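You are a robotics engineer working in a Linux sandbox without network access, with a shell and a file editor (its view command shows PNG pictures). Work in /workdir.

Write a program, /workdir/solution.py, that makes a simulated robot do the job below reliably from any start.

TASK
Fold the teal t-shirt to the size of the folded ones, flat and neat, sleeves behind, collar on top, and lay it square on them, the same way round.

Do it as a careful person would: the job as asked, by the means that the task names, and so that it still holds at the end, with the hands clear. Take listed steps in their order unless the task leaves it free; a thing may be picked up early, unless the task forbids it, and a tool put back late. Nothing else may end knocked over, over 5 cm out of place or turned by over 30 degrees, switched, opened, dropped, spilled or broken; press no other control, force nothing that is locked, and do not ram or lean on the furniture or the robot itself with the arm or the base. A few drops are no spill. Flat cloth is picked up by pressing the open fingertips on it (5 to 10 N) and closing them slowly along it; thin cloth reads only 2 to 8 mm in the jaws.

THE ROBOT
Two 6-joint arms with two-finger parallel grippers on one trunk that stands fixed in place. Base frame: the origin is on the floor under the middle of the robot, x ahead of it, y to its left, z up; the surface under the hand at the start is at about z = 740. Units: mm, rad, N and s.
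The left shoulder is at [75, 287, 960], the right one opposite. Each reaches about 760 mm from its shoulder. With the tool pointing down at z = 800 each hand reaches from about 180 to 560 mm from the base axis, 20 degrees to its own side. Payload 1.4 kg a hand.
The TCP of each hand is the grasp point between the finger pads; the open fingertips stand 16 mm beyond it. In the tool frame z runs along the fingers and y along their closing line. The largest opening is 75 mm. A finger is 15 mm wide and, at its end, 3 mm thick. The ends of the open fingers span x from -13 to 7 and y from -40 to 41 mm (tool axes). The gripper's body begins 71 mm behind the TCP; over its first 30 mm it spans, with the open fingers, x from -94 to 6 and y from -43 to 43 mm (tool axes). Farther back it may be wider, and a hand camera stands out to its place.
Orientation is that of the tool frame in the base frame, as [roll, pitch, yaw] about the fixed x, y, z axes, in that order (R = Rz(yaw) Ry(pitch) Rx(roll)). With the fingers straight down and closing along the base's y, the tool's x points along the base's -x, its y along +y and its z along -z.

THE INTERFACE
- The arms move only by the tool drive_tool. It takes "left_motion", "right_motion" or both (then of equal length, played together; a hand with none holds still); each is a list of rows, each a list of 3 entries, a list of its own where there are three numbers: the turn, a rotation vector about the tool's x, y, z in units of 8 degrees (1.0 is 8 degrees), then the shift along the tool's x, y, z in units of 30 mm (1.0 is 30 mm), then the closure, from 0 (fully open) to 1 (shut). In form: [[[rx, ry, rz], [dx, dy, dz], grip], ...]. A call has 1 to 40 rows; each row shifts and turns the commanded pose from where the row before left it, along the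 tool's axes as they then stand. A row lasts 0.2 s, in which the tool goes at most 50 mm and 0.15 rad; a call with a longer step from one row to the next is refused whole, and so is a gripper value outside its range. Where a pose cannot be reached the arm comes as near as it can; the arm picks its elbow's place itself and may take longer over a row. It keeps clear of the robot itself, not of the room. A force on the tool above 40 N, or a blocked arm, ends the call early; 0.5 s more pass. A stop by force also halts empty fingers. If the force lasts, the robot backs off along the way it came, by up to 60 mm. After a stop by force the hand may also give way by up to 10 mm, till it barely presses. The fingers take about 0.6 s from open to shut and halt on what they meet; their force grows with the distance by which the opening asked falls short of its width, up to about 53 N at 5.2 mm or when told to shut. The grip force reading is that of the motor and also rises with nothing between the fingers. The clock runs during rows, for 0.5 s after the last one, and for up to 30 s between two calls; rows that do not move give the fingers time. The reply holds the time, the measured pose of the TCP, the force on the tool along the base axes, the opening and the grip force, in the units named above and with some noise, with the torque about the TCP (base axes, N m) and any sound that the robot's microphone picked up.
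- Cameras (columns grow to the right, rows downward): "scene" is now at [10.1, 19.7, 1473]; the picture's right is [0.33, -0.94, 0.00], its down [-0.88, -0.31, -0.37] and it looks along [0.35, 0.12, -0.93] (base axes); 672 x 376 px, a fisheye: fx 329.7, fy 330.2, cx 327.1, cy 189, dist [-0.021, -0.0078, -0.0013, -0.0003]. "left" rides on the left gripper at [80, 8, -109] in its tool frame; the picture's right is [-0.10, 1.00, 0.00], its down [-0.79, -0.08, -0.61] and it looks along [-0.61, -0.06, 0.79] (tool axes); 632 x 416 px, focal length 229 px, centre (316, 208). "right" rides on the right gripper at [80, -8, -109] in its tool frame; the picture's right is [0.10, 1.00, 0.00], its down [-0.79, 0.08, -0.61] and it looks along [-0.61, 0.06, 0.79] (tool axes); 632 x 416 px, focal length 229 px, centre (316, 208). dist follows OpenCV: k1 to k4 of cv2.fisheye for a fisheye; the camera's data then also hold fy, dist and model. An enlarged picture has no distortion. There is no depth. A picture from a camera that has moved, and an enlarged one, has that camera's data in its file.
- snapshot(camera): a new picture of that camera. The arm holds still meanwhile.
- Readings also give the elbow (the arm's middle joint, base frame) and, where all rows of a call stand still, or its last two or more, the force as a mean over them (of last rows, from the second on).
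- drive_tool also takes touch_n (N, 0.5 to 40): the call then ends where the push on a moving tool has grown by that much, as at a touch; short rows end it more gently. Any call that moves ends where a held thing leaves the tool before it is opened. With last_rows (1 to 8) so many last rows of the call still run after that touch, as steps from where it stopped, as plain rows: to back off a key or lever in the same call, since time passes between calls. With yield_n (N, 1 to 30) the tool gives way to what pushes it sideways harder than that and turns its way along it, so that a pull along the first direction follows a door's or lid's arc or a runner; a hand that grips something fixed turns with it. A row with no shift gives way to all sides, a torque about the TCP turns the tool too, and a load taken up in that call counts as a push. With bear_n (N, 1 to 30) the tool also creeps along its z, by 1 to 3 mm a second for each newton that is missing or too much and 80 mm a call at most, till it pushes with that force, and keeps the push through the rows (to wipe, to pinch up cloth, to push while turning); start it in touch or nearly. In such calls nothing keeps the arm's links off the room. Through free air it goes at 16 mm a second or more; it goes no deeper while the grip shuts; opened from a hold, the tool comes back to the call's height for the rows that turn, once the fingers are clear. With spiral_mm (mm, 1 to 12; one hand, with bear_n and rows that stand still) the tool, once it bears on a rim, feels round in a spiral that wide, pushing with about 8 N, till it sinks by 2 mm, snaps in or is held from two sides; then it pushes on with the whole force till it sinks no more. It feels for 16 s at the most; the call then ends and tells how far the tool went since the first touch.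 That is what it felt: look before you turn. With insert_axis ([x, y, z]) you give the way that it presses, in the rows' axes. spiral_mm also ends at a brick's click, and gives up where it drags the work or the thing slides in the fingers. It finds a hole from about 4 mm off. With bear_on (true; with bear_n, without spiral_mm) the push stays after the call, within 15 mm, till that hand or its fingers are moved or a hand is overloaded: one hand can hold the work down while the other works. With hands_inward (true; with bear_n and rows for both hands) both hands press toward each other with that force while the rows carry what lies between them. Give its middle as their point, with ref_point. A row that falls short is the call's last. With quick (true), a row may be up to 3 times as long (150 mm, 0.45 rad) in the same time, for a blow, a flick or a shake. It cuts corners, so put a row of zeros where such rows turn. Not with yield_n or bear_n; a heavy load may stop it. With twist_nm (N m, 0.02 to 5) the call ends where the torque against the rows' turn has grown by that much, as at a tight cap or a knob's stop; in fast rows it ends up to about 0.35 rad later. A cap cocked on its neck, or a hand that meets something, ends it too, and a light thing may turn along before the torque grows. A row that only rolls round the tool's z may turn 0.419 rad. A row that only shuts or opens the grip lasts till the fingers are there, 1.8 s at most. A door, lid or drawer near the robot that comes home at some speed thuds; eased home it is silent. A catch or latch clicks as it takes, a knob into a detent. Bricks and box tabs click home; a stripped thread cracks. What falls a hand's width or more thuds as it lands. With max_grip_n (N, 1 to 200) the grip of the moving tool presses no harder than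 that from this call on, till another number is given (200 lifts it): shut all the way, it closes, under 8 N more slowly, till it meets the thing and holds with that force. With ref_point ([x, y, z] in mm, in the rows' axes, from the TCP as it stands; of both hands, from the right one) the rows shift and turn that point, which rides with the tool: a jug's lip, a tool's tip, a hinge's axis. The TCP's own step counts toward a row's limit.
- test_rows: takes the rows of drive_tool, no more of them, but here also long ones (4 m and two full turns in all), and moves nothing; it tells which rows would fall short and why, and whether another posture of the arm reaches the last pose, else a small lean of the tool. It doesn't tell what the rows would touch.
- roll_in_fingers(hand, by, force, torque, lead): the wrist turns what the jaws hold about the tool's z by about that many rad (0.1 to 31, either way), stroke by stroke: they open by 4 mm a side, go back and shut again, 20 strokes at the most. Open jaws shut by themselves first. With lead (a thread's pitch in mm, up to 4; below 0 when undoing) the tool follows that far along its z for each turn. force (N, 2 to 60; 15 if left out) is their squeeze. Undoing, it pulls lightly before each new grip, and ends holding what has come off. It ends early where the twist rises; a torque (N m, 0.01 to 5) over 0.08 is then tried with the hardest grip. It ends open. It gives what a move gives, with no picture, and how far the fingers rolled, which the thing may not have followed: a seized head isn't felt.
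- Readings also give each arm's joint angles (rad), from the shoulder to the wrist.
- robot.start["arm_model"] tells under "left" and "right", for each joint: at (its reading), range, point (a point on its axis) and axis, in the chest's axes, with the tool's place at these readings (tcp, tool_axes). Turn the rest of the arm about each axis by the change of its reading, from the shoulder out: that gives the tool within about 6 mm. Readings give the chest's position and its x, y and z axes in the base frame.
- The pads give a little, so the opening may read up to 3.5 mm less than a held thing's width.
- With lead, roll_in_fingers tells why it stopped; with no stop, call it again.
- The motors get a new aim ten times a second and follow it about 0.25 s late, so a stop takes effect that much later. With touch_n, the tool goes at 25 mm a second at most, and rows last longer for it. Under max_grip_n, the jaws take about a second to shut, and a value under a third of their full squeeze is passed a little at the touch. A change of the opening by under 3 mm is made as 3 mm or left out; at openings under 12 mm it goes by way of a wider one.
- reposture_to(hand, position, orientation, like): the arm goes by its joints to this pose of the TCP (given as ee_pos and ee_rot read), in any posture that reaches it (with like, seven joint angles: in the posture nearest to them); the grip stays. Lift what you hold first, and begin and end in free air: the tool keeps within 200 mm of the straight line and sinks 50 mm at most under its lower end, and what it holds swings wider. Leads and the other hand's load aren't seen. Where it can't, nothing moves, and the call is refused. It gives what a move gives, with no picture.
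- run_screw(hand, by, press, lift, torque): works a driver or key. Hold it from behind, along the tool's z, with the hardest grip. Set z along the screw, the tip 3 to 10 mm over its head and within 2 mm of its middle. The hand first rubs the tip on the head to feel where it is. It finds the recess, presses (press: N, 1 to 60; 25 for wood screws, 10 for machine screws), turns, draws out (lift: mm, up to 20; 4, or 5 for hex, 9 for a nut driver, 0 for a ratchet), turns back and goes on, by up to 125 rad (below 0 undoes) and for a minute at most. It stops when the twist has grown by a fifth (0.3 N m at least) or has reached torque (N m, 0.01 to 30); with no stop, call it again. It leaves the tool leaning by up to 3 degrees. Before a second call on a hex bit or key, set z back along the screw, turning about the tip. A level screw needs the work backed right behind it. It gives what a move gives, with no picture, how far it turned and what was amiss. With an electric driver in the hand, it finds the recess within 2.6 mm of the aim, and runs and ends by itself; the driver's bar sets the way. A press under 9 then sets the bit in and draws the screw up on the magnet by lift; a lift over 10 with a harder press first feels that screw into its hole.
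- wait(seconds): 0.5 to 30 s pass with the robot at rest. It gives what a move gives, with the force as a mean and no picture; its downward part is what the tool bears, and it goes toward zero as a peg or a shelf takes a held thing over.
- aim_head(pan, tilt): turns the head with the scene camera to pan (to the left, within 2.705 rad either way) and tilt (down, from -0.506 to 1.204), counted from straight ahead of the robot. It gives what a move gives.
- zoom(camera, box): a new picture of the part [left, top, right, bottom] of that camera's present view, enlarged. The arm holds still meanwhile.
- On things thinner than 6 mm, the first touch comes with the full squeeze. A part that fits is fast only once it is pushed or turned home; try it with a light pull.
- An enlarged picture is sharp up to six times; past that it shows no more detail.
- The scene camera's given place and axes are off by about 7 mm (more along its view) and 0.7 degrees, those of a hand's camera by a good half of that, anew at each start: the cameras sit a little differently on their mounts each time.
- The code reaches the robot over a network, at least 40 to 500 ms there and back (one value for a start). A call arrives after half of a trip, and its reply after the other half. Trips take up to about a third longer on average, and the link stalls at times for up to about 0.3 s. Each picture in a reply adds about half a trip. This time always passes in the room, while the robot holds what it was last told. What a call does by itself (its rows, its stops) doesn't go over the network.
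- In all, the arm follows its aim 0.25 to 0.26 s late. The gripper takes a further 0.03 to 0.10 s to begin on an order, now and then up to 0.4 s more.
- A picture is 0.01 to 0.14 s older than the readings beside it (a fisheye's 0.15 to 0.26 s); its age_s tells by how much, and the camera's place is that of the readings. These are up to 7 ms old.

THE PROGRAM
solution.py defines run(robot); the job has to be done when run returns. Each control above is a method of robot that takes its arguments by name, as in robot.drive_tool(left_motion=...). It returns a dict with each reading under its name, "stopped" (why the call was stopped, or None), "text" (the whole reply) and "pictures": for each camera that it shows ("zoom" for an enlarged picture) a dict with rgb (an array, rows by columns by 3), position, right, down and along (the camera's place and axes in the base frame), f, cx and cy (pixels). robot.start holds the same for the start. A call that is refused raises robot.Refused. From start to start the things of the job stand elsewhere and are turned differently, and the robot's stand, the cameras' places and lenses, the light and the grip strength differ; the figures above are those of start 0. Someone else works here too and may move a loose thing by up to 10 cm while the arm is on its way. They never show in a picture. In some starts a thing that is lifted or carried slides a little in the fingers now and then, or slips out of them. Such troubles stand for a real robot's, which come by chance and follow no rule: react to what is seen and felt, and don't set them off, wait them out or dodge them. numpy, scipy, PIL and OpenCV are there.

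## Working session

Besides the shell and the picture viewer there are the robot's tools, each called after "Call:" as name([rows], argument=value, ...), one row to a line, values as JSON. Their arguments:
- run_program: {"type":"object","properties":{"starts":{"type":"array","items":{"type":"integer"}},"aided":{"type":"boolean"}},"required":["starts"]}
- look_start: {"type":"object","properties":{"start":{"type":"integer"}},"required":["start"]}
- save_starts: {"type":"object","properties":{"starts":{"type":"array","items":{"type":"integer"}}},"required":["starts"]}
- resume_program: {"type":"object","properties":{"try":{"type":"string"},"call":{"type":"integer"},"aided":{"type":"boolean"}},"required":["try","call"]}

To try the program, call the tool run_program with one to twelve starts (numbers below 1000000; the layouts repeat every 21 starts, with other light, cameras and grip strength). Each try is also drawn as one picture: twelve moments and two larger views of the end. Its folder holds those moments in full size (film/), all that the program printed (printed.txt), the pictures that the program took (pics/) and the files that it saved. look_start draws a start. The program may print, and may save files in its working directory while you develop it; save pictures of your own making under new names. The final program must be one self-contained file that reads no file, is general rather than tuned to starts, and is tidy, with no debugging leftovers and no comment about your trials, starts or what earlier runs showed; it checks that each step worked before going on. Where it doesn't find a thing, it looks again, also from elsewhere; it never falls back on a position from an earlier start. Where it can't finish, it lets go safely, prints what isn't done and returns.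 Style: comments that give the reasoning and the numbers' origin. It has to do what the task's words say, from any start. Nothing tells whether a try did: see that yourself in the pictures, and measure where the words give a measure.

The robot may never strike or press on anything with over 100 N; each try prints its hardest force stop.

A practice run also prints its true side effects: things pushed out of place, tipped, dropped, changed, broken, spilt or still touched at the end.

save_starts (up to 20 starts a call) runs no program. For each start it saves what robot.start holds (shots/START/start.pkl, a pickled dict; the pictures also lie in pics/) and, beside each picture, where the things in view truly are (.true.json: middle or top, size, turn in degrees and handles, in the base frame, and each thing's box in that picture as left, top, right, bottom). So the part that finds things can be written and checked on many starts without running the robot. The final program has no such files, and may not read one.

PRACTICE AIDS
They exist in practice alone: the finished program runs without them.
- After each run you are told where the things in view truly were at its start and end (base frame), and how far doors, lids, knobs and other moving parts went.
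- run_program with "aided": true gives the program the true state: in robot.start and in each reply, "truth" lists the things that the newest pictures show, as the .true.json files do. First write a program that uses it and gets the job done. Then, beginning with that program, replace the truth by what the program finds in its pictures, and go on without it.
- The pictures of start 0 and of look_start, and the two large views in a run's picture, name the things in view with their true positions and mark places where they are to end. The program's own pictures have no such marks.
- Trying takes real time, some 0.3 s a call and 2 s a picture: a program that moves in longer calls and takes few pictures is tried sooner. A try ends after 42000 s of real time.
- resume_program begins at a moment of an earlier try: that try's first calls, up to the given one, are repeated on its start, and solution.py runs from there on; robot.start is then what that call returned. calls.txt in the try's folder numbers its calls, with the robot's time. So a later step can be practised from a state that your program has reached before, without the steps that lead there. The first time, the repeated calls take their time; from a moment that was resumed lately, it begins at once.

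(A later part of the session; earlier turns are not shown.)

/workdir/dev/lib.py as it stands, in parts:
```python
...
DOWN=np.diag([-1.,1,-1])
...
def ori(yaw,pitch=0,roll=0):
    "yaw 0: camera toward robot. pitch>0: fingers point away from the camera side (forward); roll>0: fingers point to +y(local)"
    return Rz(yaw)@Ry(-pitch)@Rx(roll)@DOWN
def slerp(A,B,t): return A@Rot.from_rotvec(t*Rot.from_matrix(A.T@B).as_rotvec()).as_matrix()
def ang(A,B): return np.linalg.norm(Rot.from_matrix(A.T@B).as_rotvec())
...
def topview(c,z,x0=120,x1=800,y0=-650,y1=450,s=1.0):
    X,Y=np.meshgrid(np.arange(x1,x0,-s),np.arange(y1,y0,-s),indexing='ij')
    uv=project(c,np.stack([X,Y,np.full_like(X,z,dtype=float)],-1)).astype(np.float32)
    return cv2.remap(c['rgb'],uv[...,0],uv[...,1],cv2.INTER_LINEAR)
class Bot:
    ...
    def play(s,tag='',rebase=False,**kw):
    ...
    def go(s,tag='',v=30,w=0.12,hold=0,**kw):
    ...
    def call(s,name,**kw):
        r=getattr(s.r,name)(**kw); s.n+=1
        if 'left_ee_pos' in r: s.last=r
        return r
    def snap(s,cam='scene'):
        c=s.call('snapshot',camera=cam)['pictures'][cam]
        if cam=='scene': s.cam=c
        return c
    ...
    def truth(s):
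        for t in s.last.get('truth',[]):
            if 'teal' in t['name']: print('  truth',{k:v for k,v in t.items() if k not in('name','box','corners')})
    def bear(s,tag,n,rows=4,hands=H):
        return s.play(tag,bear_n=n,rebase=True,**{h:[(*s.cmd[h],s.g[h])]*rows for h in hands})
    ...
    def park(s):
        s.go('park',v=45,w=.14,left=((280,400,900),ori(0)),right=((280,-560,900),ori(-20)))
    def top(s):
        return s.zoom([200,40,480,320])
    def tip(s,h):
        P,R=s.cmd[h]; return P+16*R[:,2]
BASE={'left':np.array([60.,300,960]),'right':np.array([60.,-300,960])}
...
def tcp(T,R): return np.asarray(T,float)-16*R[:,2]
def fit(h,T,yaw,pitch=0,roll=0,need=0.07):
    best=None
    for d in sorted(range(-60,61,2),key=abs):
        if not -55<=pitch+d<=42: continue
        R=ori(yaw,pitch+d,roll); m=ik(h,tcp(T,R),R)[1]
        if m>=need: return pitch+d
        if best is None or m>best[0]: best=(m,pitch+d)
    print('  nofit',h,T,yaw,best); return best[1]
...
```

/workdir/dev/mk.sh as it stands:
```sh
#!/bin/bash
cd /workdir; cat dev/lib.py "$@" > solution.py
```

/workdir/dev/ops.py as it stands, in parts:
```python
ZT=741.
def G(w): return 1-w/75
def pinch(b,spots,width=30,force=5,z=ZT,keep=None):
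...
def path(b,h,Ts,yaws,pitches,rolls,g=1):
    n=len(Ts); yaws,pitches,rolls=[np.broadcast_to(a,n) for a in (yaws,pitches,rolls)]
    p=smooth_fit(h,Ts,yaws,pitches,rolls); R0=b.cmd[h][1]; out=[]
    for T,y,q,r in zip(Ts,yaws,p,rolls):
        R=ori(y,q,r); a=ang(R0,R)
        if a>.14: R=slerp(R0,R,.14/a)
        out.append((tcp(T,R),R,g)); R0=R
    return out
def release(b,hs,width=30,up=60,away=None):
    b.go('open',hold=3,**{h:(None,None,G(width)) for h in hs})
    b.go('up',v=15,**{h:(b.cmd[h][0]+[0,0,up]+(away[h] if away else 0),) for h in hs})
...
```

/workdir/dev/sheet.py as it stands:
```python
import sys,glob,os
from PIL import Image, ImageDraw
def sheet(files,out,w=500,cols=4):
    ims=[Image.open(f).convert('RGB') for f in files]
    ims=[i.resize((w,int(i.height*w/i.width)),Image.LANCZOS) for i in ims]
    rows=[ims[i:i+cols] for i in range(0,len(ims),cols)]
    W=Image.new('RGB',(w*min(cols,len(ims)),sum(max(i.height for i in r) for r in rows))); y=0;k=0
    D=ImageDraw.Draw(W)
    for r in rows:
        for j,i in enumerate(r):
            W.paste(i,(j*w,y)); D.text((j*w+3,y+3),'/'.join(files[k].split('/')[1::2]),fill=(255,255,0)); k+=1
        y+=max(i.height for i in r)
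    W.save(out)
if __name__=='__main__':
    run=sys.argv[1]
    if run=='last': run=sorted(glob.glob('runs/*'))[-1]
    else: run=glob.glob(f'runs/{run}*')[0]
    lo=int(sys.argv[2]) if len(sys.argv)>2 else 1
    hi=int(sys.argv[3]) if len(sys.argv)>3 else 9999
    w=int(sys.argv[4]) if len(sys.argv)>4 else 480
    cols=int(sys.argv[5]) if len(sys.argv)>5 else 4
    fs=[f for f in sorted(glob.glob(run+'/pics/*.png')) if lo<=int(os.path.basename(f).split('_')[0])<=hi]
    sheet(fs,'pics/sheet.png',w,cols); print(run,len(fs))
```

```bash
cd /workdir
cat >> dev/ops.py <<'EOF'
PARK={'left':((280,400,900),ori(0)),'right':((280,-560,900),ori(-20))}
def frame(O,a):
    U=np.array([np.cos(np.radians(a)),np.sin(np.radians(a)),0]); V=np.array([-U[1],U[0],0])
    return (lambda u,v:np.array([*O[:2],0])+u*U+v*V),U,V
def truth_frame(b):
    t=[t for t in b.last['truth'] if 'teal' in t['name']][0]; return np.array(t['own_corners']),np.array(t['neck'])
def flap(b,h,W,U,V,a,uv,sg,vf=92,pitch=0,du=0,endroll=20,hgt=.8,zend=14,width=30,pics=True):
    pinch(b,{h:(W(*uv)[:2],a,pitch,0)},keep={h:-sg*V},width=width)
    if pics: b.snap(h)
    T0=b.tip(h); r=abs((T0-W(0,0))@V)-vf+6; t=np.linspace(0,1,int(8+r/10))[1:]
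    Ts=[T0-sg*V*r*(1-np.cos(np.pi*k))+[0,0,hgt*r*np.sin(np.pi*k)+zend*k]+du*U*k for k in t]
    b.play('fold',**{h:path(b,h,Ts,a,pitch,sg*endroll*np.clip(2*t-1,0,1))})
    if pics: b.snap(h)
    release(b,[h],away={h:-sg*V*15})
    b.go('park',v=45,w=.14,**{h:PARK[h]}); b.top(); b.truth()
EOF
cat > dev/e5.py <<'EOF'
def run(robot):
    b=Bot(robot); t0=time.time()
    b.call('aim_head',pan=0.0,tilt=1.1); b.snap(); b.park()
    a=3; W,U,V=frame((190,-12),a)
    flap(b,'right',W,U,V,a,(45,-160),-1,pitch=-20)
    flap(b,'right',W,U,V,a,(338,-246),-1,endroll=0)
    c,n=truth_frame(b); a=np.degrees(np.arctan2(*(c[2]-c[1])[[1,0]]))-np.degrees(np.arctan2(104,342))+3
    W,U,V=frame((0,0),a); W,U,V=frame(c[1]-166.5*V,a)
    flap(b,'left',W,U,V,a,(338,246),1,endroll=0)
    print('real',time.time()-t0)
EOF
dev/mk.sh dev/ops.py dev/e5.py
```

```text
(no output)
```

Call:
run_program(starts=[0], aided=true)

```text
start 0: the program ran to its end; ended at 64 s after 36 calls; force stops 0; side effects: none; picture: runs/008_start0/film.png
truly, at the start (base frame, mm): teal t-shirt middle [421.0, 0.0, 742.0], its own corners (two of the hem, then the upper outer ends) [[199.0, -178.0, 742.0], [181.0, 154.0, 742.0], [523.0, 258.0, 743.0], [549.0, -246.0, 743.0]], the middle of its top edge [624.0, 11.0, 742.0], 100% lying open; folded white t-shirt middle [336.0, -409.0, 771.0], turned -73.0 degrees; folded yellow t-shirt middle [346.0, -398.0, 750.0], turned -75.0 degrees
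truly, at the end (base frame, mm): teal t-shirt middle [414.0, -19.0, 746.0], its own corners (two of the hem, then the upper outer ends) [[208.0, -1.0, 757.0], [192.0, 62.0, 747.0], [526.0, -73.0, 758.0], [481.0, -207.0, 741.0]], the middle of its top edge [615.0, 12.0, 742.0], 57% lying open; folded white t-shirt middle [336.0, -409.0, 771.0], turned -73.0 degrees; folded yellow t-shirt middle [346.0, -398.0, 750.0], turned -75.0 degrees
[3 t=4] park | l 280,402,900 e0,2,0 F-2,-1,-1 w74.9 | r 281,-559,898 e1,1,-2 F-1,2,1 w74.9
[4 t=6] over | r 247,-174,805 e-2,-5,-1 F-2,-1,0 w30.2
[5 t=7] near | r 248,-172,769 e-1,-3,1 F-0,1,2 w30.2
[6 t=9] touch | r 245,-170,766 e-4,-0,28 F1,1,0 w30.2 
    ! stopped in row 4 (right hand): touch
[7 t=11] pinch | r 240,-159,765 e-4,-2,-1 F-0,-2,7 w2.9
[9 t=14] fold | r 239,-20,774 e7,7,-5 F-2,-3,1 w2.9
[11 t=16] open | r 240,-21,773 e7,6,-5 F-2,-3,1 w29.9
[12 t=18] up | r 239,-10,829 e7,2,-9 F1,-0,-1 w29.9
[13 t=21] park | r 279,-557,892 e-1,3,-8 F-1,2,-0 w29.9
  truth {'centre': [409.0, 15.0, 744.0], 'top_z': 769.0, 'own_corners': [[199.0, -12.0, 757.0], [175.0, 149.0, 742.0], [517.0, 253.0, 742.0], [473.0, -207.0, 742.0]], 'lies_open': 0.85, 'neck': [615.0, 4.0, 742.0]}
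[15 t=24] over | r 550,-237,815 e11,3,8 F-0,-0,2 w29.9
[16 t=25] near | r 542,-239,776 e2,1,7 F-0,0,0 w29.9
[17 t=26] touch | r 545,-238,772 e5,2,34 F-4,-1,-0 w29.9 
    ! stopped in row 3 (right hand): touch
[18 t=28] pinch | r 544,-227,754 e0,-2,-18 F-4,-1,4 w0.0
[20 t=33] fold | r 524,66,762 e2,-1,-4 F-4,-3,1 w0.0
[22 t=35] open | r 526,66,761 e5,-0,-5 F2,3,-0 w29.9
[23 t=36] up | r 528,84,814 e7,2,-12 F2,2,-1 w29.9 
    ! right hand out of reach, approached as far as the arm can: row 5 (row 5: the arm is stretched; short by 7.0 mm and 0.0 rad)
[24 t=40] park | r 274,-562,910 e-6,-2,10 F-3,2,-0 w29.9
  truth {'centre': [409.0, 15.0, 744.0], 'top_z': 769.0, 'own_corners': [[199.0, -12.0, 757.0], [175.0, 149.0, 742.0], [517.0, 253.0, 742.0], [473.0, -207.0, 742.0]], 'lies_open': 0.85, 'neck': [615.0, 4.0, 742.0]}
[26 t=42] over | l 513,255,808 e4,9,1 F-5,1,-0 w30.2
[27 t=44] near | l 507,253,770 e-2,7,1 F-2,0,1 w30.2
[28 t=45] touch | l 507,253,758 e-1,7,19 F5,0,2 w30.2 
    ! stopped in row 6 (left hand): touch
[29 t=48] pinch | l 509,242,757 e1,1,-0 F-3,2,6 w2.5
[31 t=53] fold | l 515,-71,767 e-1,-1,-2 F-0,0,2 w2.5
[33 t=60] open | l 518,-73,766 e1,-3,-3 F-1,2,-0 w30.2
[34 t=61] up | l 524,-91,830 e7,-6,1 F-2,2,0 w30.2
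[35 t=64] park | l 284,392,889 e4,-8,-11 F-1,1,-2 w30.2
  truth {'centre': [414.0, -19.0, 746.0], 'top_z': 768.0, 'own_corners': [[208.0, -1.0, 757.0], [192.0, 62.0, 747.0], [526.0, -73.0, 758.0], [481.0, -207.0, 741.0]], 'lies_open': 0.57, 'neck': [615.0, 12.0, 742.0]}
real 184.28654646873474
```

```bash
cd /workdir; python3 dev/sheet.py last 3 999 520 3
```

```text
runs/008_start0 9
```

View /workdir/pics/sheet.png

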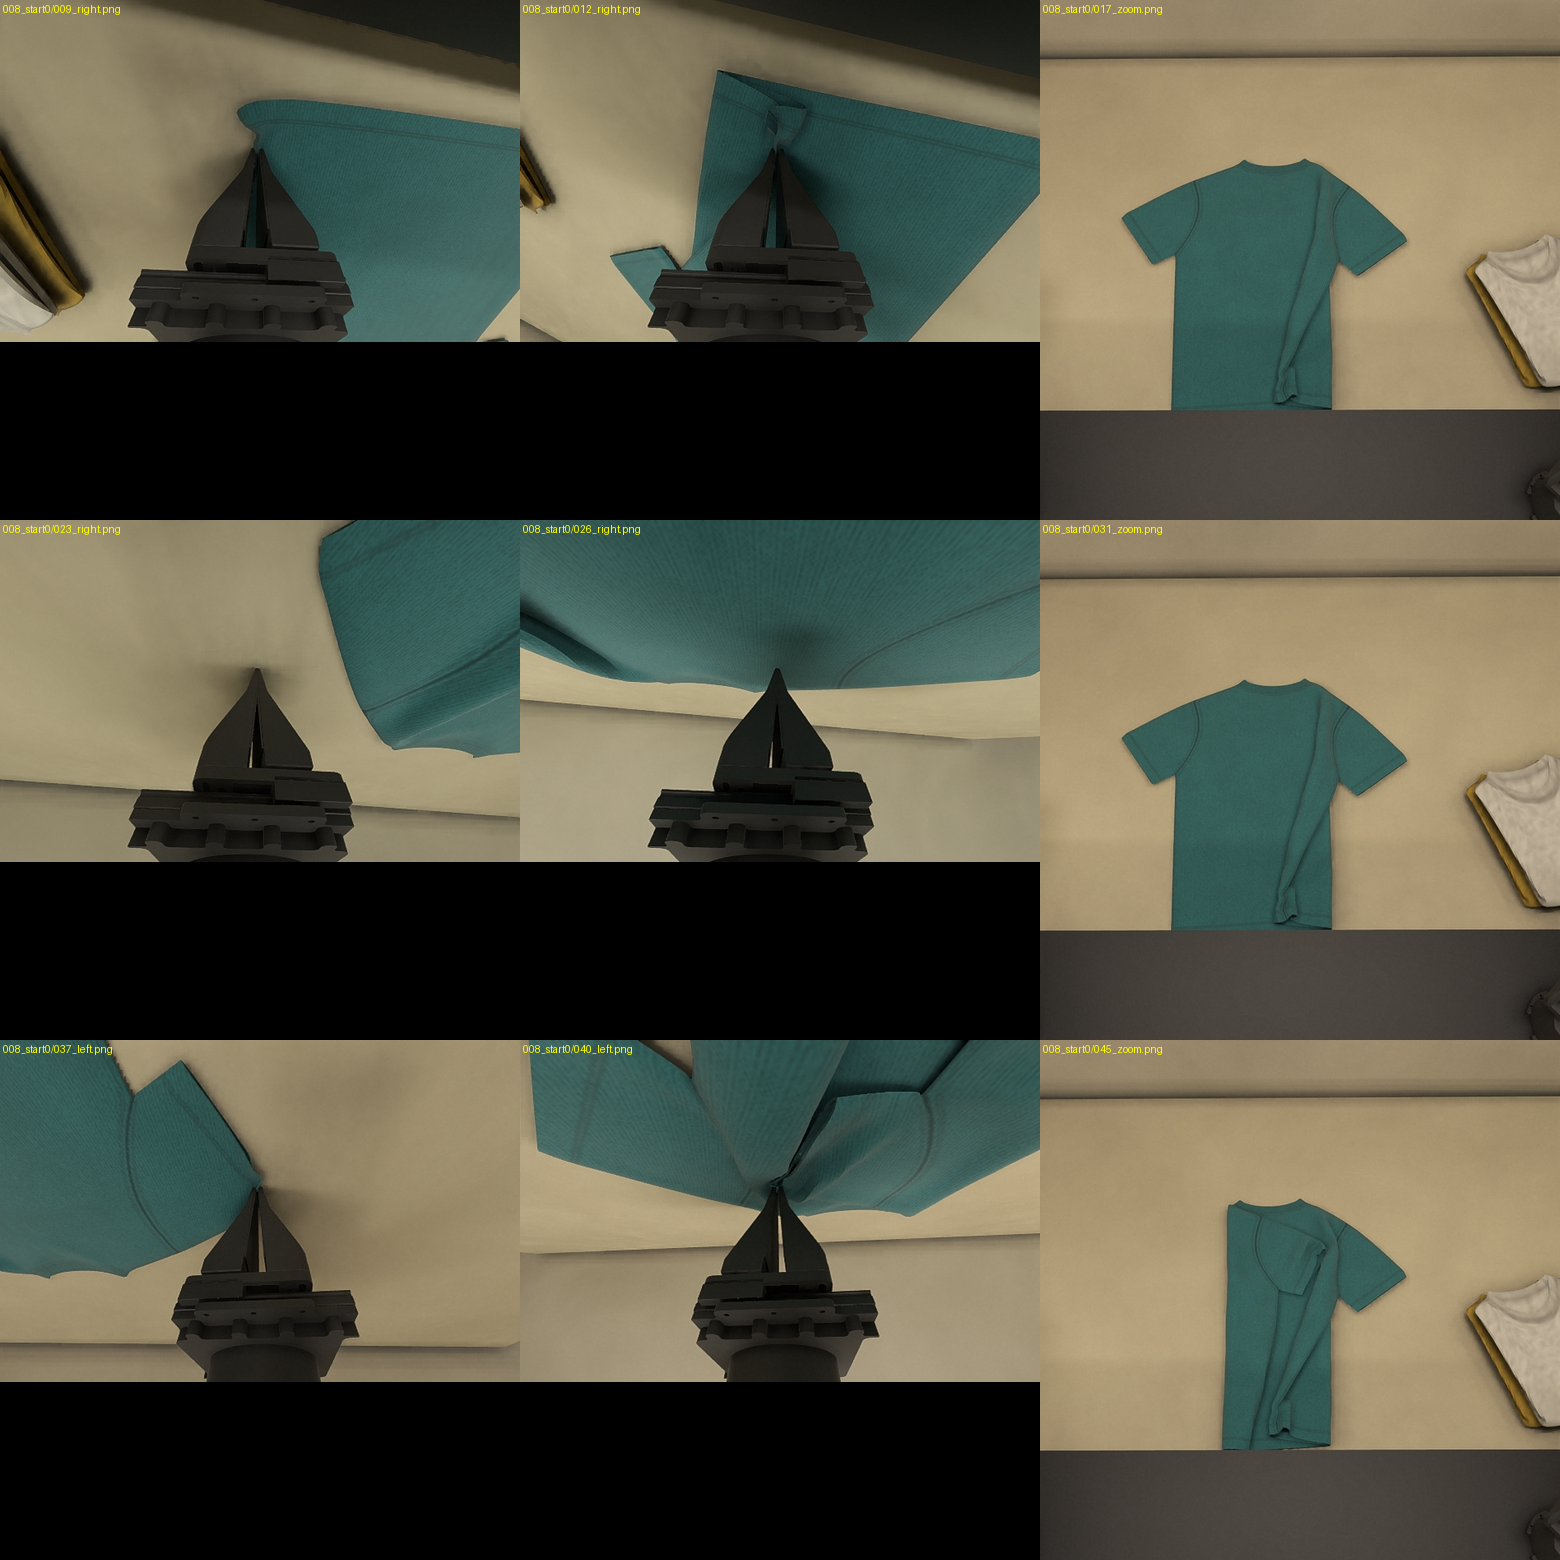

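```bash
cd /workdir
cat >> dev/ops.py <<'EOF'
OFF=np.array([-4,9.])
def teal(rgb):
    f=rgb.astype(np.float32); return ((f[...,1]+f[...,2])/2>1.25*f[...,0]+4).astype(np.uint8)
def outline(b,z=745):
    c=b.top(); T=topview(c,z); m=cv2.morphologyEx(teal(T),cv2.MORPH_CLOSE,np.ones((5,5),np.uint8))
    k=max(cv2.findContours(m,cv2.RETR_EXTERNAL,cv2.CHAIN_APPROX_NONE)[0],key=cv2.contourArea)[:,0]
    return np.stack([800-k[:,1],450-k[:,0]],1)+OFF
def box(p,a0=0):
    (cx,cy),(w,h),a=cv2.minAreaRect(p.astype(np.float32)); a=(a-a0+45)%90-45+a0
    W,U,V=frame((cx,cy),a); u=(p-[cx,cy])@U[:2]; v=(p-[cx,cy])@V[:2]
    prof=[(int(v[abs(u-x)<4].min()),int(v[abs(u-x)<4].max())) for x in np.linspace(u.min()+15,u.max()-25,5)]
    print(f'  box c {cx:.0f},{cy:.0f} a {a:.1f} L {np.ptp(u):.0f} W {np.ptp(v):.0f}',prof)
    return np.array([cx,cy]),a,np.ptp(u),np.ptp(v)
def land(b,poses,force=4):
    "poses h->(T,R): come down over T and bear"
    b.go('over',v=45,w=.14,**{h:(tcp(np.array(T)+[0,0,50],R),R,g) for h,(T,R,g) in poses.items()})
    b.go('near',v=20,hold=1,**{h:(b.cmd[h][0]-[0,0,44],) for h in poses})
    b.bear('bear',force,rows=5,hands=list(poses))
def pinch(b,spots,width=30,force=5,z=ZT,keep=None):
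    ps={}
    for h,s in spots.items():
        T=(*s[0],z); ps[h]=(T,ori(s[1],fit(h,(*s[0],z+50),*s[1:]),s[3]),G(width))
    land(b,ps,force); tr={}
    for h in spots:
        P,R=b.cmd[h]; d=np.zeros(3)
        if keep and h in keep: d=R[:,1]*np.sign(R[:,1]@keep[h])*(width-4)/2
        tr[h]=[(P+d*t,R,G(width*(1-t))) for t in np.linspace(0,1,7)[1:]]+[(P+d,R,1)]*2
    b.play('pinch',bear_n=force,rebase=True,**tr)
def slide(b,h,xy,d,yaw=0,turn=0,force=3,z=ZT+8,width=75,pitch=0):
    p=max(fit(h,(*xy,z+50),yaw,pitch),fit(h,(*(np.array(xy)+d),z+50),yaw+turn,pitch))
    land(b,{h:((*xy,z),ori(yaw,p),G(width))},force)
    T=b.tip(h); n=int(max(np.hypot(*d)/12,abs(turn)/6))+1
    b.play('slide',bear_n=force,rebase=True,**{h:[(tcp(T+np.array([*d,0])*t,ori(yaw+turn*t,p)),ori(yaw+turn*t,p),G(width)) for t in np.linspace(0,1,n+1)[1:]]})
    b.go('up',v=20,**{h:(b.cmd[h][0]+[0,0,50],)})
def sleeve(b,h,W,U,V,a,sg,vend=55,du=30,hgt=.8):
    pinch(b,{h:(W(338,sg*246)[:2],a,0,0)},keep={h:-sg*V})
    T0=b.tip(h); r=(abs((T0-W(0,0))@V)+vend)/2; t=np.linspace(0,1,24)[1:]
    Ts=[T0-sg*V*r*(1-np.cos(np.pi*k))+[0,0,hgt*r*np.sin(np.pi*k)+16*k]+du*U*min(1,2*k) for k in t]
    b.play('fold',**{h:path(b,h,Ts,a-sg*30*t,0,0)})
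    release(b,[h],up=50)
    b.go('park',v=45,w=.14,**{h:PARK[h]})
EOF
cat > dev/e6.py <<'EOF'
def run(robot):
    b=Bot(robot); t0=time.time()
    b.call('aim_head',pan=0.0,tilt=1.1); b.snap(); b.park()
    a=3; W,U,V=frame((190,-12),a)
    sleeve(b,'left',W,U,V,a,1,vend=50,du=35); b.truth(); outline(b)
    c,n=truth_frame(b); a=np.degrees(np.arctan2(*(c[3]-c[0])[[1,0]]))-np.degrees(np.arctan2(-68,350))+3
    W,U,V=frame((0,0),a); W,U,V=frame(c[0]+166.5*V,a); print(a)
    sleeve(b,'right',W,U,V,a,-1,vend=50,du=35); b.truth()
    C,a,L,Wd=box(outline(b))
    W,U,V=frame(C,a)
    slide(b,'right',W(110,0)[:2],(60,0),yaw=20)
    b.park(); b.truth(); box(outline(b))
    print('real',time.time()-t0)
EOF
dev/mk.sh dev/ops.py dev/e6.py
```

```text
(no output)
```

Call:
run_program(starts=[0], aided=true)

```text
start 0: the program ran to its end; ended at 55 s after 28 calls; force stops 0; side effects: none; picture: runs/009_start0/film.png
truly, at the start (base frame, mm): teal t-shirt middle [421.0, 0.0, 742.0], its own corners (two of the hem, then the upper outer ends) [[199.0, -178.0, 742.0], [181.0, 154.0, 742.0], [523.0, 258.0, 743.0], [549.0, -246.0, 743.0]], the middle of its top edge [624.0, 11.0, 742.0], 100% lying open; folded white t-shirt middle [336.0, -409.0, 771.0], turned -73.0 degrees; folded yellow t-shirt middle [346.0, -398.0, 750.0], turned -75.0 degrees
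truly, at the end (base frame, mm): teal t-shirt middle [452.0, 3.0, 750.0], its own corners (two of the hem, then the upper outer ends) [[288.0, -130.0, 744.0], [238.0, 73.0, 749.0], [574.0, -46.0, 756.0], [586.0, 60.0, 765.0]], the middle of its top edge [631.0, 11.0, 742.0], 46% lying open; folded white t-shirt middle [336.0, -409.0, 771.0], turned -73.0 degrees; folded yellow t-shirt middle [346.0, -398.0, 750.0], turned -75.0 degrees
[3 t=4] park | l 279,401,901 e-1,1,1 F-2,-0,-1 w74.9 | r 280,-559,899 e0,1,-1 F-1,1,1 w74.9
[4 t=6] over | l 524,252,808 e9,1,2 F-3,1,-1 w30.2
[5 t=7] near | l 516,252,768 e1,1,5 F-1,-0,1 w30.2
[6 t=9] bear | l 515,252,757 e0,1,-6 F-3,1,4 w30.2
[7 t=11] pinch | l 515,241,757 e-0,1,0 F-5,2,6 w2.2
[8 t=16] fold | l 560,-38,768 e3,0,-3 F-4,3,2 w2.2
[9 t=18] open | l 561,-38,768 e3,0,-3 F-1,-1,0 w29.9
[10 t=20] up | l 563,-40,814 e6,-1,-7 F-1,1,-2 w29.9
[11 t=23] park | l 284,396,890 e4,-4,-10 F0,-0,-2 w29.9
  truth {'centre': [437.0, -27.0, 745.0], 'top_z': 769.0, 'own_corners': [[200.0, -159.0, 742.0], [237.0, 101.0, 749.0], [568.0, -57.0, 760.0], [553.0, -237.0, 742.0]], 'lies_open': 0.76, 'neck': [625.0, 19.0, 742.0]}
1.5347314187252383
[13 t=25] over | r 543,-225,811 e4,5,4 F-1,-0,1 w29.9
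[14 t=27] near | r 535,-226,766 e-3,3,4 F-1,-0,0 w29.9
[15 t=28] bear | r 536,-226,757 e-3,3,-6 F-2,-0,3 w29.9
[16 t=30] pinch | r 537,-218,756 e2,-4,-1 F-4,-3,6 w2.5
[17 t=36] fold | r 558,62,768 e0,-1,-2 F-5,-4,2 w2.5
[18 t=37] open | r 561,64,770 e2,1,0 F-5,-4,-0 w30.6
[19 t=38] up | r 565,67,814 e6,4,-6 F-1,1,-1 w30.6
[20 t=42] park | r 279,-554,891 e-1,6,-9 F-2,2,-1 w30.6
  truth {'centre': [450.0, 2.0, 750.0], 'top_z': 779.0, 'own_corners': [[288.0, -129.0, 744.0], [238.0, 73.0, 750.0], [569.0, -48.0, 759.0], [586.0, 57.0, 766.0]], 'lies_open': 0.45, 'neck': [628.0, 5.0, 742.0]}
  box c 439,-15 a -0.8 L 408 W 225 [(-79, 112), (-73, 102), (-47, 87), (-45, 102), (-53, 112)]
[22 t=46] over | r 544,-19,814 e4,1,2 F-3,-1,0 w74.9
[23 t=47] near | r 541,-18,768 e1,2,-1 F-0,-0,2 w74.9
[24 t=49] bear | r 544,-17,762 e4,3,-6 F-4,-2,2 w74.9
[25 t=50] slide | r 615,-13,761 e11,4,-1 F-4,-2,1 w74.9
[26 t=52] up | r 613,-13,801 e-2,0,-9 F0,0,-2 w74.9
[27 t=55] park | l 281,397,891 e1,-3,-9 F1,-0,-0 w29.9 | r 293,-565,908 e13,-5,8 F-2,2,0 w74.9
  truth {'centre': [452.0, 3.0, 750.0], 'top_z': 777.0, 'own_corners': [[288.0, -130.0, 744.0], [238.0, 73.0, 749.0], [574.0, -46.0, 756.0], [586.0, 60.0, 765.0]], 'lies_open': 0.46, 'neck': [631.0, 11.0, 742.0]}
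  box c 441,-13 a 0.0 L 412 W 226 [(-80, 113), (-72, 101), (-51, 84), (-48, 101), (-53, 113)]
real 189.91686296463013
```

```bash
cd /workdir; python3 dev/sheet.py last 3 999 600 3
```

```text
runs/009_start0 3
```

View /workdir/pics/sheet.png

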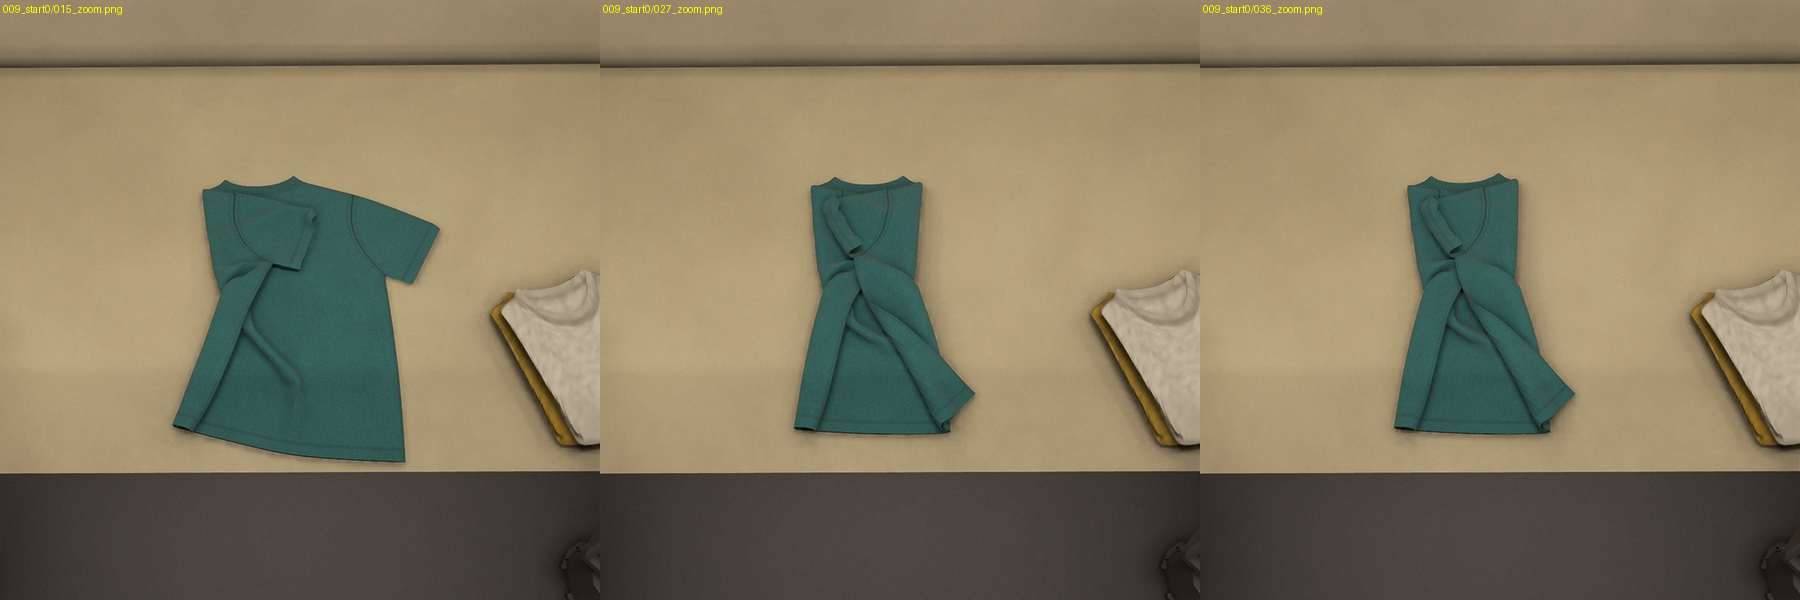

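```bash
cd /workdir
cat >> dev/lib.py <<'EOF'
from scipy.optimize import minimize
BODY=np.array([(x,y,z) for x in (6,-94) for y in (-43,43) for z in (-71,-101,-130)]+[(x,y,z) for x in (65,95) for y in (-22,22) for z in (-95,-125)],float)
def margins(h,T,R,floor=750):
    P=tcp(T,R); x,z=R[:,0],R[:,2]
    Y=P-166.3*z-44*x-BASE[h]
    az=np.arctan2(Y[1],Y[0]); er=np.array([np.cos(az),np.sin(az),0]); et=np.array([-er[1],er[0],0])
    pitch=np.arctan2(z@er,z[2])%(2*np.pi)
    wr,wz=Y@er-74*np.sin(pitch)-20,Y[2]-74*np.cos(pitch)
    D=np.hypot(wr,wz); L1,L2=264,252.2
    el=np.arccos(np.clip((D*D-L1*L1-L2*L2)/(2*L1*L2),-1,.995))
    q1=np.arctan2(wr,wz)-np.arctan2(L2*np.sin(el),L1+L2*np.cos(el))
    q4=pitch-q1-el-np.arctan2(60,245)
    x0=np.cos(pitch)*er-np.sin(pitch)*np.array([0,0,1.])
    roll=np.arctan2(np.cross(x0,x)@z,x0@x)
    B=P+BODY@R.T
    dx,dz=B[:,0]-167,B[:,2]-852
    plate=np.where((dx>0)&(dz>0),np.hypot(dx,dz),np.maximum(dx,dz))
    return np.concatenate([[(L1+L2-D-12)/200,1.536-.07-abs(q4),2.059-.08-abs(roll)],(plate-24)/200,(B[:,2]-floor)/200])
def solve(h,T,yaw,pitch=0,roll=0,flat=False,wy=1.,x0=None,also=(),floor=750):
    want=np.radians([yaw,pitch,roll]); w=np.array([wy,1,1]); n=2 if flat else 3
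    def mk(x):
        a=want.copy(); a[:n]+=x; return ori(*np.degrees(a))
    def con(x):
        R=mk(x); return np.concatenate([margins(h,Q,R,floor) for Q in (T,*also)])
    x=np.zeros(n)
    if con(x).min()<0:
        r=minimize(lambda x:(w[:n]*x*x).sum(),x if x0 is None else x0,constraints={'type':'ineq','fun':con},method='SLSQP',bounds=[(-1.5,1.5)]*n,options={'maxiter':60})
        x=r.x
        if con(x).min()<-.01: print('  nosolve',h,np.array(T),np.degrees(x),con(x).argmin(),round(con(x).min(),2))
    return mk(x),x
def track(b,tag,g=1,floor=750,wy=1.,**kw):
    "h=[(T,yaw,pitch,roll),...]"
    tr={h:kw.pop(h) for h in H if h in kw}; out={h:[] for h in tr}; prev={h:(b.tip(h),b.cmd[h][1]) for h in tr}; x0={h:None for h in tr}
    for k in range(len(next(iter(tr.values())))):
        nx={}
        for h in tr:
            R,x0[h]=solve(h,*tr[h][k][:4],x0=x0[h],floor=floor,wy=wy); nx[h]=(np.array(tr[h][k][0],float),R)
        n=max(int(max(ang(prev[h][1],nx[h][1])/.12,np.linalg.norm(prev[h][0]-nx[h][0])/45))+1 for h in tr)
        for h in tr:
            for j in range(1,n+1):
                R=slerp(prev[h][1],nx[h][1],j/n); out[h].append((tcp(prev[h][0]+(nx[h][0]-prev[h][0])*j/n,R),R,tr[h][k][4] if len(tr[h][k])>4 else (b.g[h] if g is None else g)))
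        prev=nx
    return b.play(tag,**out,**kw)
def ypr(R):
    y,p,r=Rot.from_matrix(R@DOWN).as_euler('ZYX',degrees=True); return np.array([y,-p,r])
EOF
cat >> dev/ops.py <<'EOF'
EZ=np.array([0,0,1.])
def pinch(b,spots,width=30,force=5,z=ZT,keep=None,wy=3):
    ps={}
    for h,s in spots.items():
        T=np.array([*s[0][:2],z]); R,x=solve(h,T,*s[1:],flat=True,wy=wy,also=[T+50*EZ]); ps[h]=(T,R,G(width)); print('  grasp',h,T,ypr(R))
    land(b,ps,force); tr={}
    for h in spots:
        P,R=b.cmd[h]; d=np.zeros(3)
        if keep and h in keep: d=R[:,1]*np.sign(R[:,1]@keep[h])*(width-4)/2
        tr[h]=[(P+d*t,R,G(width*(1-t))) for t in np.linspace(0,1,7)[1:]]+[(P+d,R,1)]*2
    b.play('pinch',bear_n=force,rebase=True,**tr)
def rise(b,hs,dz=50,d=None):
    track(b,'up',g=None,**{h:[(b.tip(h)+EZ*dz*t+(d[h]*t if d else 0),*ypr(b.cmd[h][1])) for t in (.25,.5,.75,1)] for h in hs})
def side2(b,O,a,sg,O2,a2,vf=92,pics=True):
    W,U,V=frame(O,a); hs,hh=('right','left') if sg<0 else ('left','right')
    pinch(b,{hs:(W(338,sg*246),a,0,0),hh:(W(42,sg*160),a,0,0)},keep={h:-sg*V for h in H})
    uv={h:np.array([(b.tip(h)-W(0,0))@U,(b.tip(h)-W(0,0))@V]) for h in H}; z0={h:b.tip(h)[2] for h in H}
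    y0={h:ypr(b.cmd[h][1]) for h in H}
    n=int(max(np.linalg.norm(np.array(O2)-O)/10,abs(a2-a)/2,4)); tr={h:[] for h in H}
    want={hs:np.array([a2,0,0]),hh:np.array([a2,-10,sg*25])}
    for t in np.linspace(0,1,n+1)[1:]:
        W,U,V=frame(np.array(O)+(np.array(O2)-O)*t,a+(a2-a)*t)
        for h in H: tr[h].append((W(*uv[h])+EZ*(z0[h]+min(12,4*n*t)),*(y0[h]+(want[h]-y0[h])*t)))
    track(b,'drag',**tr)
    tr={h:[] for h in H}
    for k in np.linspace(0,1,24)[1:]:
        for h in H:
            r=abs(uv[h][1])+12-vf
            tr[h].append((W(uv[h][0],uv[h][1]-sg*(r-10)*(1-np.cos(np.pi*k)))+EZ*(z0[h]+12+6*k+(r-20)*.9*np.sin(np.pi*k)),*want[h]))
    track(b,'fold',**tr)
    if pics: b.snap(hs); b.snap(hh)
    track(b,'open',**{h:[(b.tip(h)-sg*V*12*t,*ypr(b.cmd[h][1]),G(30)) for t in (0,.3,.6,1)] for h in H})
    rise(b,H,50,{h:-sg*V*10 for h in H})
    b.go('back',v=45,w=.14,**{hh:(b.cmd[hh][0]+[0,-sg*120,40],)})
    b.park()
EOF
cat > dev/e7.py <<'EOF'
def run(robot):
    b=Bot(robot); t0=time.time()
    b.call('aim_head',pan=0.0,tilt=1.1); b.snap(); b.park()
    side2(b,(190,-12),3,1,(225,20),3); b.truth(); outline(b)
    c,n=truth_frame(b); a=np.degrees(np.arctan2(*(c[3]-c[0])[[1,0]]))-np.degrees(np.arctan2(-68,350))+3
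    W,U,V=frame((0,0),a); O=(c[0]+166.5*V)[:2]; print(O,a)
    side2(b,O,a,-1,(240,-25),-2); b.truth()
    C,a,L,Wd=box(outline(b))
    print('real',time.time()-t0)
EOF
dev/mk.sh dev/ops.py dev/e7.py
```

```text
(no output)
```

Call:
run_program(starts=[0], aided=true)

```text
start 0: the program ran to its end; ended at 51 s after 29 calls; force stops 0; side effects: none; picture: runs/010_start0/film.png
truly, at the start (base frame, mm): teal t-shirt middle [421.0, 0.0, 742.0], its own corners (two of the hem, then the upper outer ends) [[199.0, -178.0, 742.0], [181.0, 154.0, 742.0], [523.0, 258.0, 743.0], [549.0, -246.0, 743.0]], the middle of its top edge [624.0, 11.0, 742.0], 100% lying open; folded white t-shirt middle [336.0, -409.0, 771.0], turned -73.0 degrees; folded yellow t-shirt middle [346.0, -398.0, 750.0], turned -75.0 degrees
truly, at the end (base frame, mm): teal t-shirt middle [433.0, -12.0, 744.0], its own corners (two of the hem, then the upper outer ends) [[208.0, -153.0, 742.0], [248.0, 168.0, 742.0], [551.0, -45.0, 753.0], [547.0, -229.0, 742.0]], the middle of its top edge [631.0, 21.0, 742.0], 81% lying open; folded white t-shirt middle [336.0, -409.0, 771.0], turned -73.0 degrees; folded yellow t-shirt middle [346.0, -398.0, 750.0], turned -75.0 degrees
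  741. ] [ -6.8 -18.1   0. ]
[4 t=8] over | l 519,254,807 e5,2,-0 F-4,1,-1 w30.2 | r 234,159,804 e6,10,-2 F-2,-2,1 w30.2
[5 t=9] near | l 514,255,765 e-0,3,2 F-1,-0,1 w30.2 | r 227,148,766 e-2,-1,3 F-2,-2,4 w30.2
[6 t=11] bear | l 514,254,757 e-1,3,-6 F-0,-0,8 w30.2 | r 224,149,765 e-4,-0,3 F4,2,7 w30.2
[7 t=13] pinch | l 514,242,758 e-1,1,1 F2,1,4 w2.5 | r 222,142,764 e-0,6,-1 F4,3,6 w0.0
[8 t=14] drag | l 547,272,767 e-0,-2,-2 F1,-0,1 w2.5 | r 255,158,765 e-1,-11,-11 F2,4,-1 w0.4
[9 t=19] fold | l 560,-17,773 e3,-1,-1 F-5,3,0 w2.5 | r 265,37,780 e4,-5,-1 F-0,0,1 w0.4
[12 t=22] open | l 561,-28,771 e3,0,-3 F-5,4,-1 w29.5 | r 265,23,776 e3,-7,-5 F2,1,-2 w30.2
[13 t=23] up | l 564,-39,818 e6,-1,-6 F3,-2,-1 w29.5 | r 266,18,827 e3,-1,-5 F1,1,-2 w30.2
[14 t=24] back | r 269,-98,871 e7,2,-1 F2,0,-0 w30.2
[15 t=28] park | l 281,394,894 e1,-6,-6 F2,1,0 w29.5 | r 286,-562,909 e6,-2,9 F-2,2,-1 w30.2
  truth {'centre': [438.0, -3.0, 744.0], 'top_z': 763.0, 'own_corners': [[202.0, -132.0, 742.0], [263.0, 186.0, 742.0], [556.0, -40.0, 753.0], [544.0, -225.0, 742.0]], 'lies_open': 0.81, 'neck': [636.0, 23.0, 742.0]}
[205.5  34.5] -1.217805519328362
  grasp right [ 538.2 -218.7  741. ] [-1.2  2.7  0. ]
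  grasp left [ 244.1 -126.4  741. ] [ -0.8 -14.6   0. ]
[17 t=31] over | l 259,-131,800 e11,-4,-6 F-0,-1,0 w29.5 | r 549,-217,813 e11,2,6 F-4,-0,-1 w30.2
[18 t=32] near | l 254,-128,762 e6,-1,-0 F0,2,3 w29.5 | r 542,-217,775 e5,2,12 F0,-0,1 w30.2
[19 t=34] bear | l 251,-128,762 e2,-1,-1 F2,-2,8 w29.5 | r 543,-217,764 e5,2,1 F-1,-0,1 w30.2
[20 t=36] pinch | l 248,-120,761 e-3,-5,-1 F2,-3,6 w0.0 | r 545,-208,756 e2,-4,-8 F-6,-2,6 w0.4
[21 t=38] drag | l 282,-164,761 e3,9,-11 F2,-3,-1 w0.0 | r 572,-271,760 e-3,2,-7 F4,1,-2 w0.4
[22 t=43] fold | l 289,-43,775 e6,3,-3 F-0,0,2 w0.0 | r 581,15,769 e1,0,-3 F-4,-2,0 w0.4
[25 t=45] open | l 287,-30,770 e3,4,-8 F2,-1,-0 w29.9 | r 581,28,769 e0,1,-2 F0,-0,1 w30.6
[26 t=46] up | l 289,-24,820 e6,-0,-8 F0,-1,-1 w29.9 | r 585,41,815 e4,4,-6 F2,1,-0 w30.6
[27 t=47] back | l 293,96,862 e9,0,-6 F3,-1,-1 w29.9
[28 t=51] park | l 282,400,897 e2,-0,-3 F-1,-1,-1 w29.9 | r 281,-552,890 e1,8,-10 F-2,2,0 w30.6
  truth {'centre': [433.0, -12.0, 744.0], 'top_z': 763.0, 'own_corners': [[208.0, -153.0, 742.0], [248.0, 168.0, 742.0], [551.0, -45.0, 753.0], [547.0, -229.0, 742.0]], 'lies_open': 0.81, 'neck': [631.0, 21.0, 742.0]}
  box c 413,-36 a -8.4 L 456 W 352 [(-25, 144), (-129, 142), (-111, 141), (-156, 159), (-61, 154)]
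real 154.05655598640442
```

```bash
cd /workdir; python3 dev/sheet.py last 3 999 520 3
```

```text
runs/010_start0 6
```

View /workdir/pics/sheet.png

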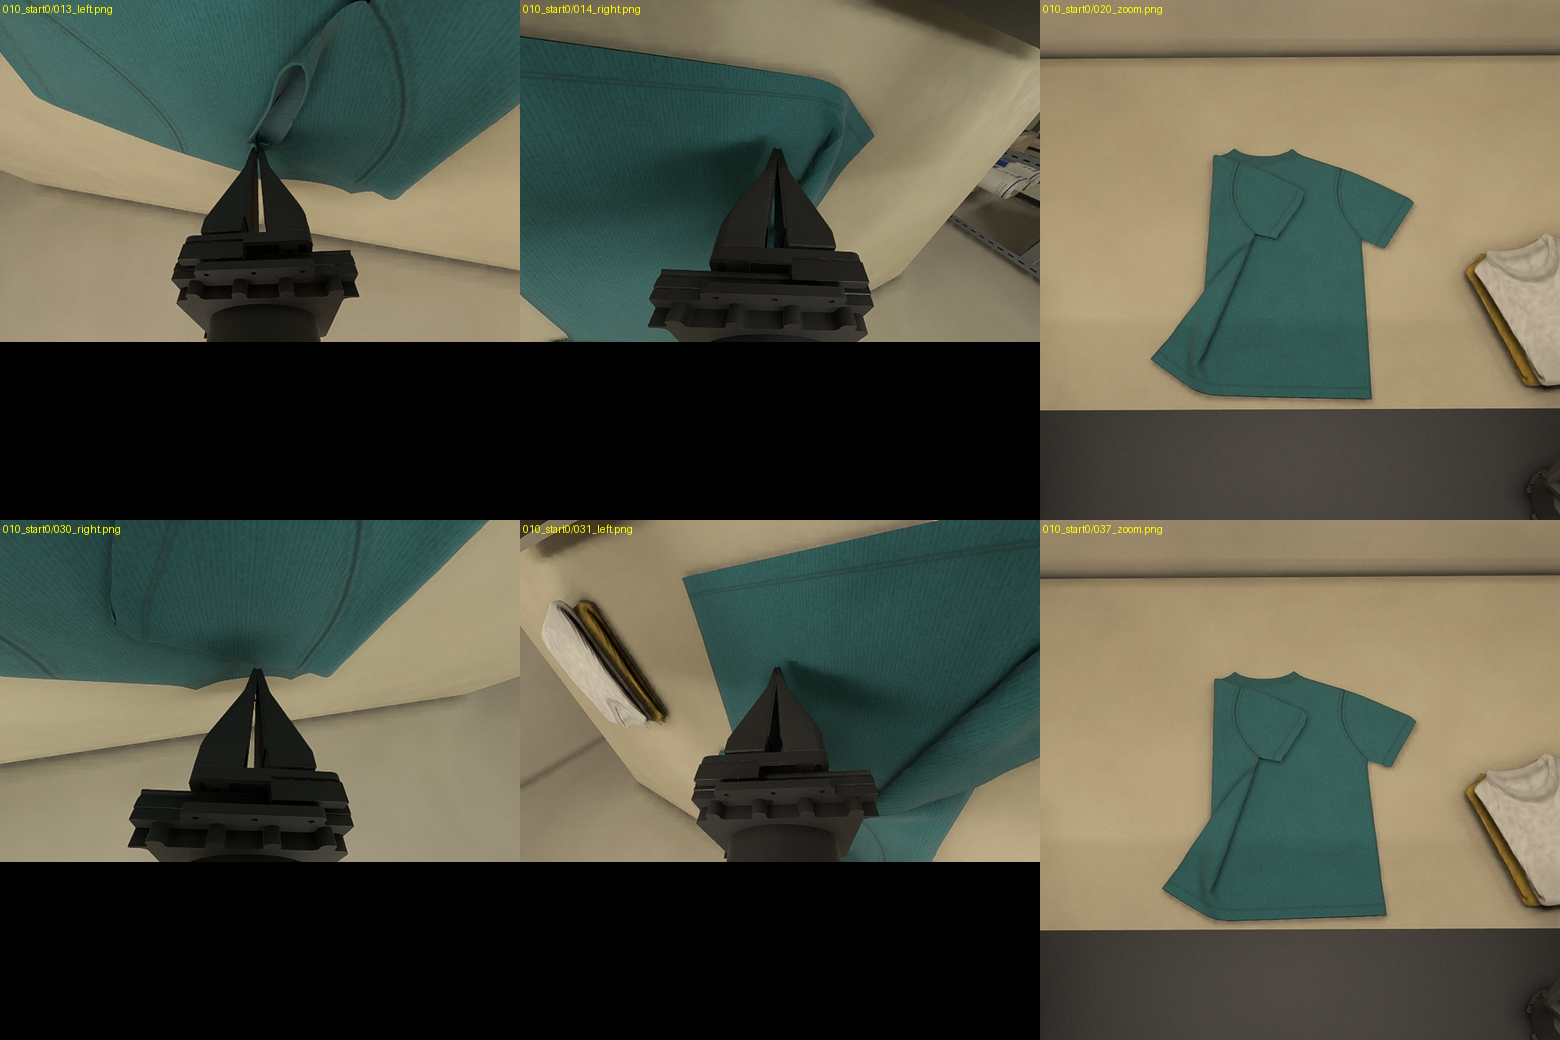

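```bash
cd /workdir; cat > dev/e8.py <<'EOF'
def run(robot):
    b=Bot(robot); t0=time.time()
    b.call('aim_head',pan=0.0,tilt=1.1); b.snap(); b.park(); b.top()
    show=b.show; b.show=lambda *a:None
    h='right'
    for (u,v,pitch,width,force,rows,keep) in [(42,160,-18,30,5,6,1),(42,148,-18,30,5,6,0),(42,160,-18,30,9,12,0),(100,155,0,44,8,12,0),(150,-160,0,30,5,6,1),(150,-160,0,30,8,12,0),(150,-145,0,30,8,12,0),(150,0,0,30,8,12,0)]:
        c,n=truth_frame(b); d=c[1]-c[0]; a=np.degrees(np.arctan2(-d[0],d[1])); W,U,V=frame((c[0]+c[1])/2,a)
        T=W(u,v)+EZ*ZT; R,x=solve(h,T,a,pitch,flat=True,wy=3,also=[T+50*EZ])
        b.go('over',v=45,w=.14,hold=1,**{h:(tcp(T+30*EZ,R),R,G(width))}); b.snap(h)
        b.go('near',v=20,hold=1,**{h:(b.cmd[h][0]-[0,0,24],)})
        b.bear('bear',force,rows=5,hands=[h]); show('bear',[h]); b.snap(h)
        P,R=b.cmd[h]; d=-np.sign(v)*V*(width-4)/2*keep
        b.play('pinch',bear_n=force,rebase=True,**{h:[(P+d*t,R,G(width*(1-t))) for t in np.linspace(0,1,rows+1)[1:]]+[(P+d,R,1)]*2})
        b.go('lift',v=10,hold=1,**{h:(b.cmd[h][0]+[0,0,25],)}); show(str((u,v,pitch,width,force,rows,keep)),[h]); b.snap(h)
        b.go('down',v=10,**{h:(b.cmd[h][0]-[0,0,15],)})
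        b.go('open',hold=3,**{h:(None,None,G(40))})
        b.go('up',hold=1,**{h:(b.cmd[h][0]+[0,0,40],)})
    print('real',time.time()-t0)
EOF
dev/mk.sh dev/ops.py dev/e8.py
```

```text
(no output)
```

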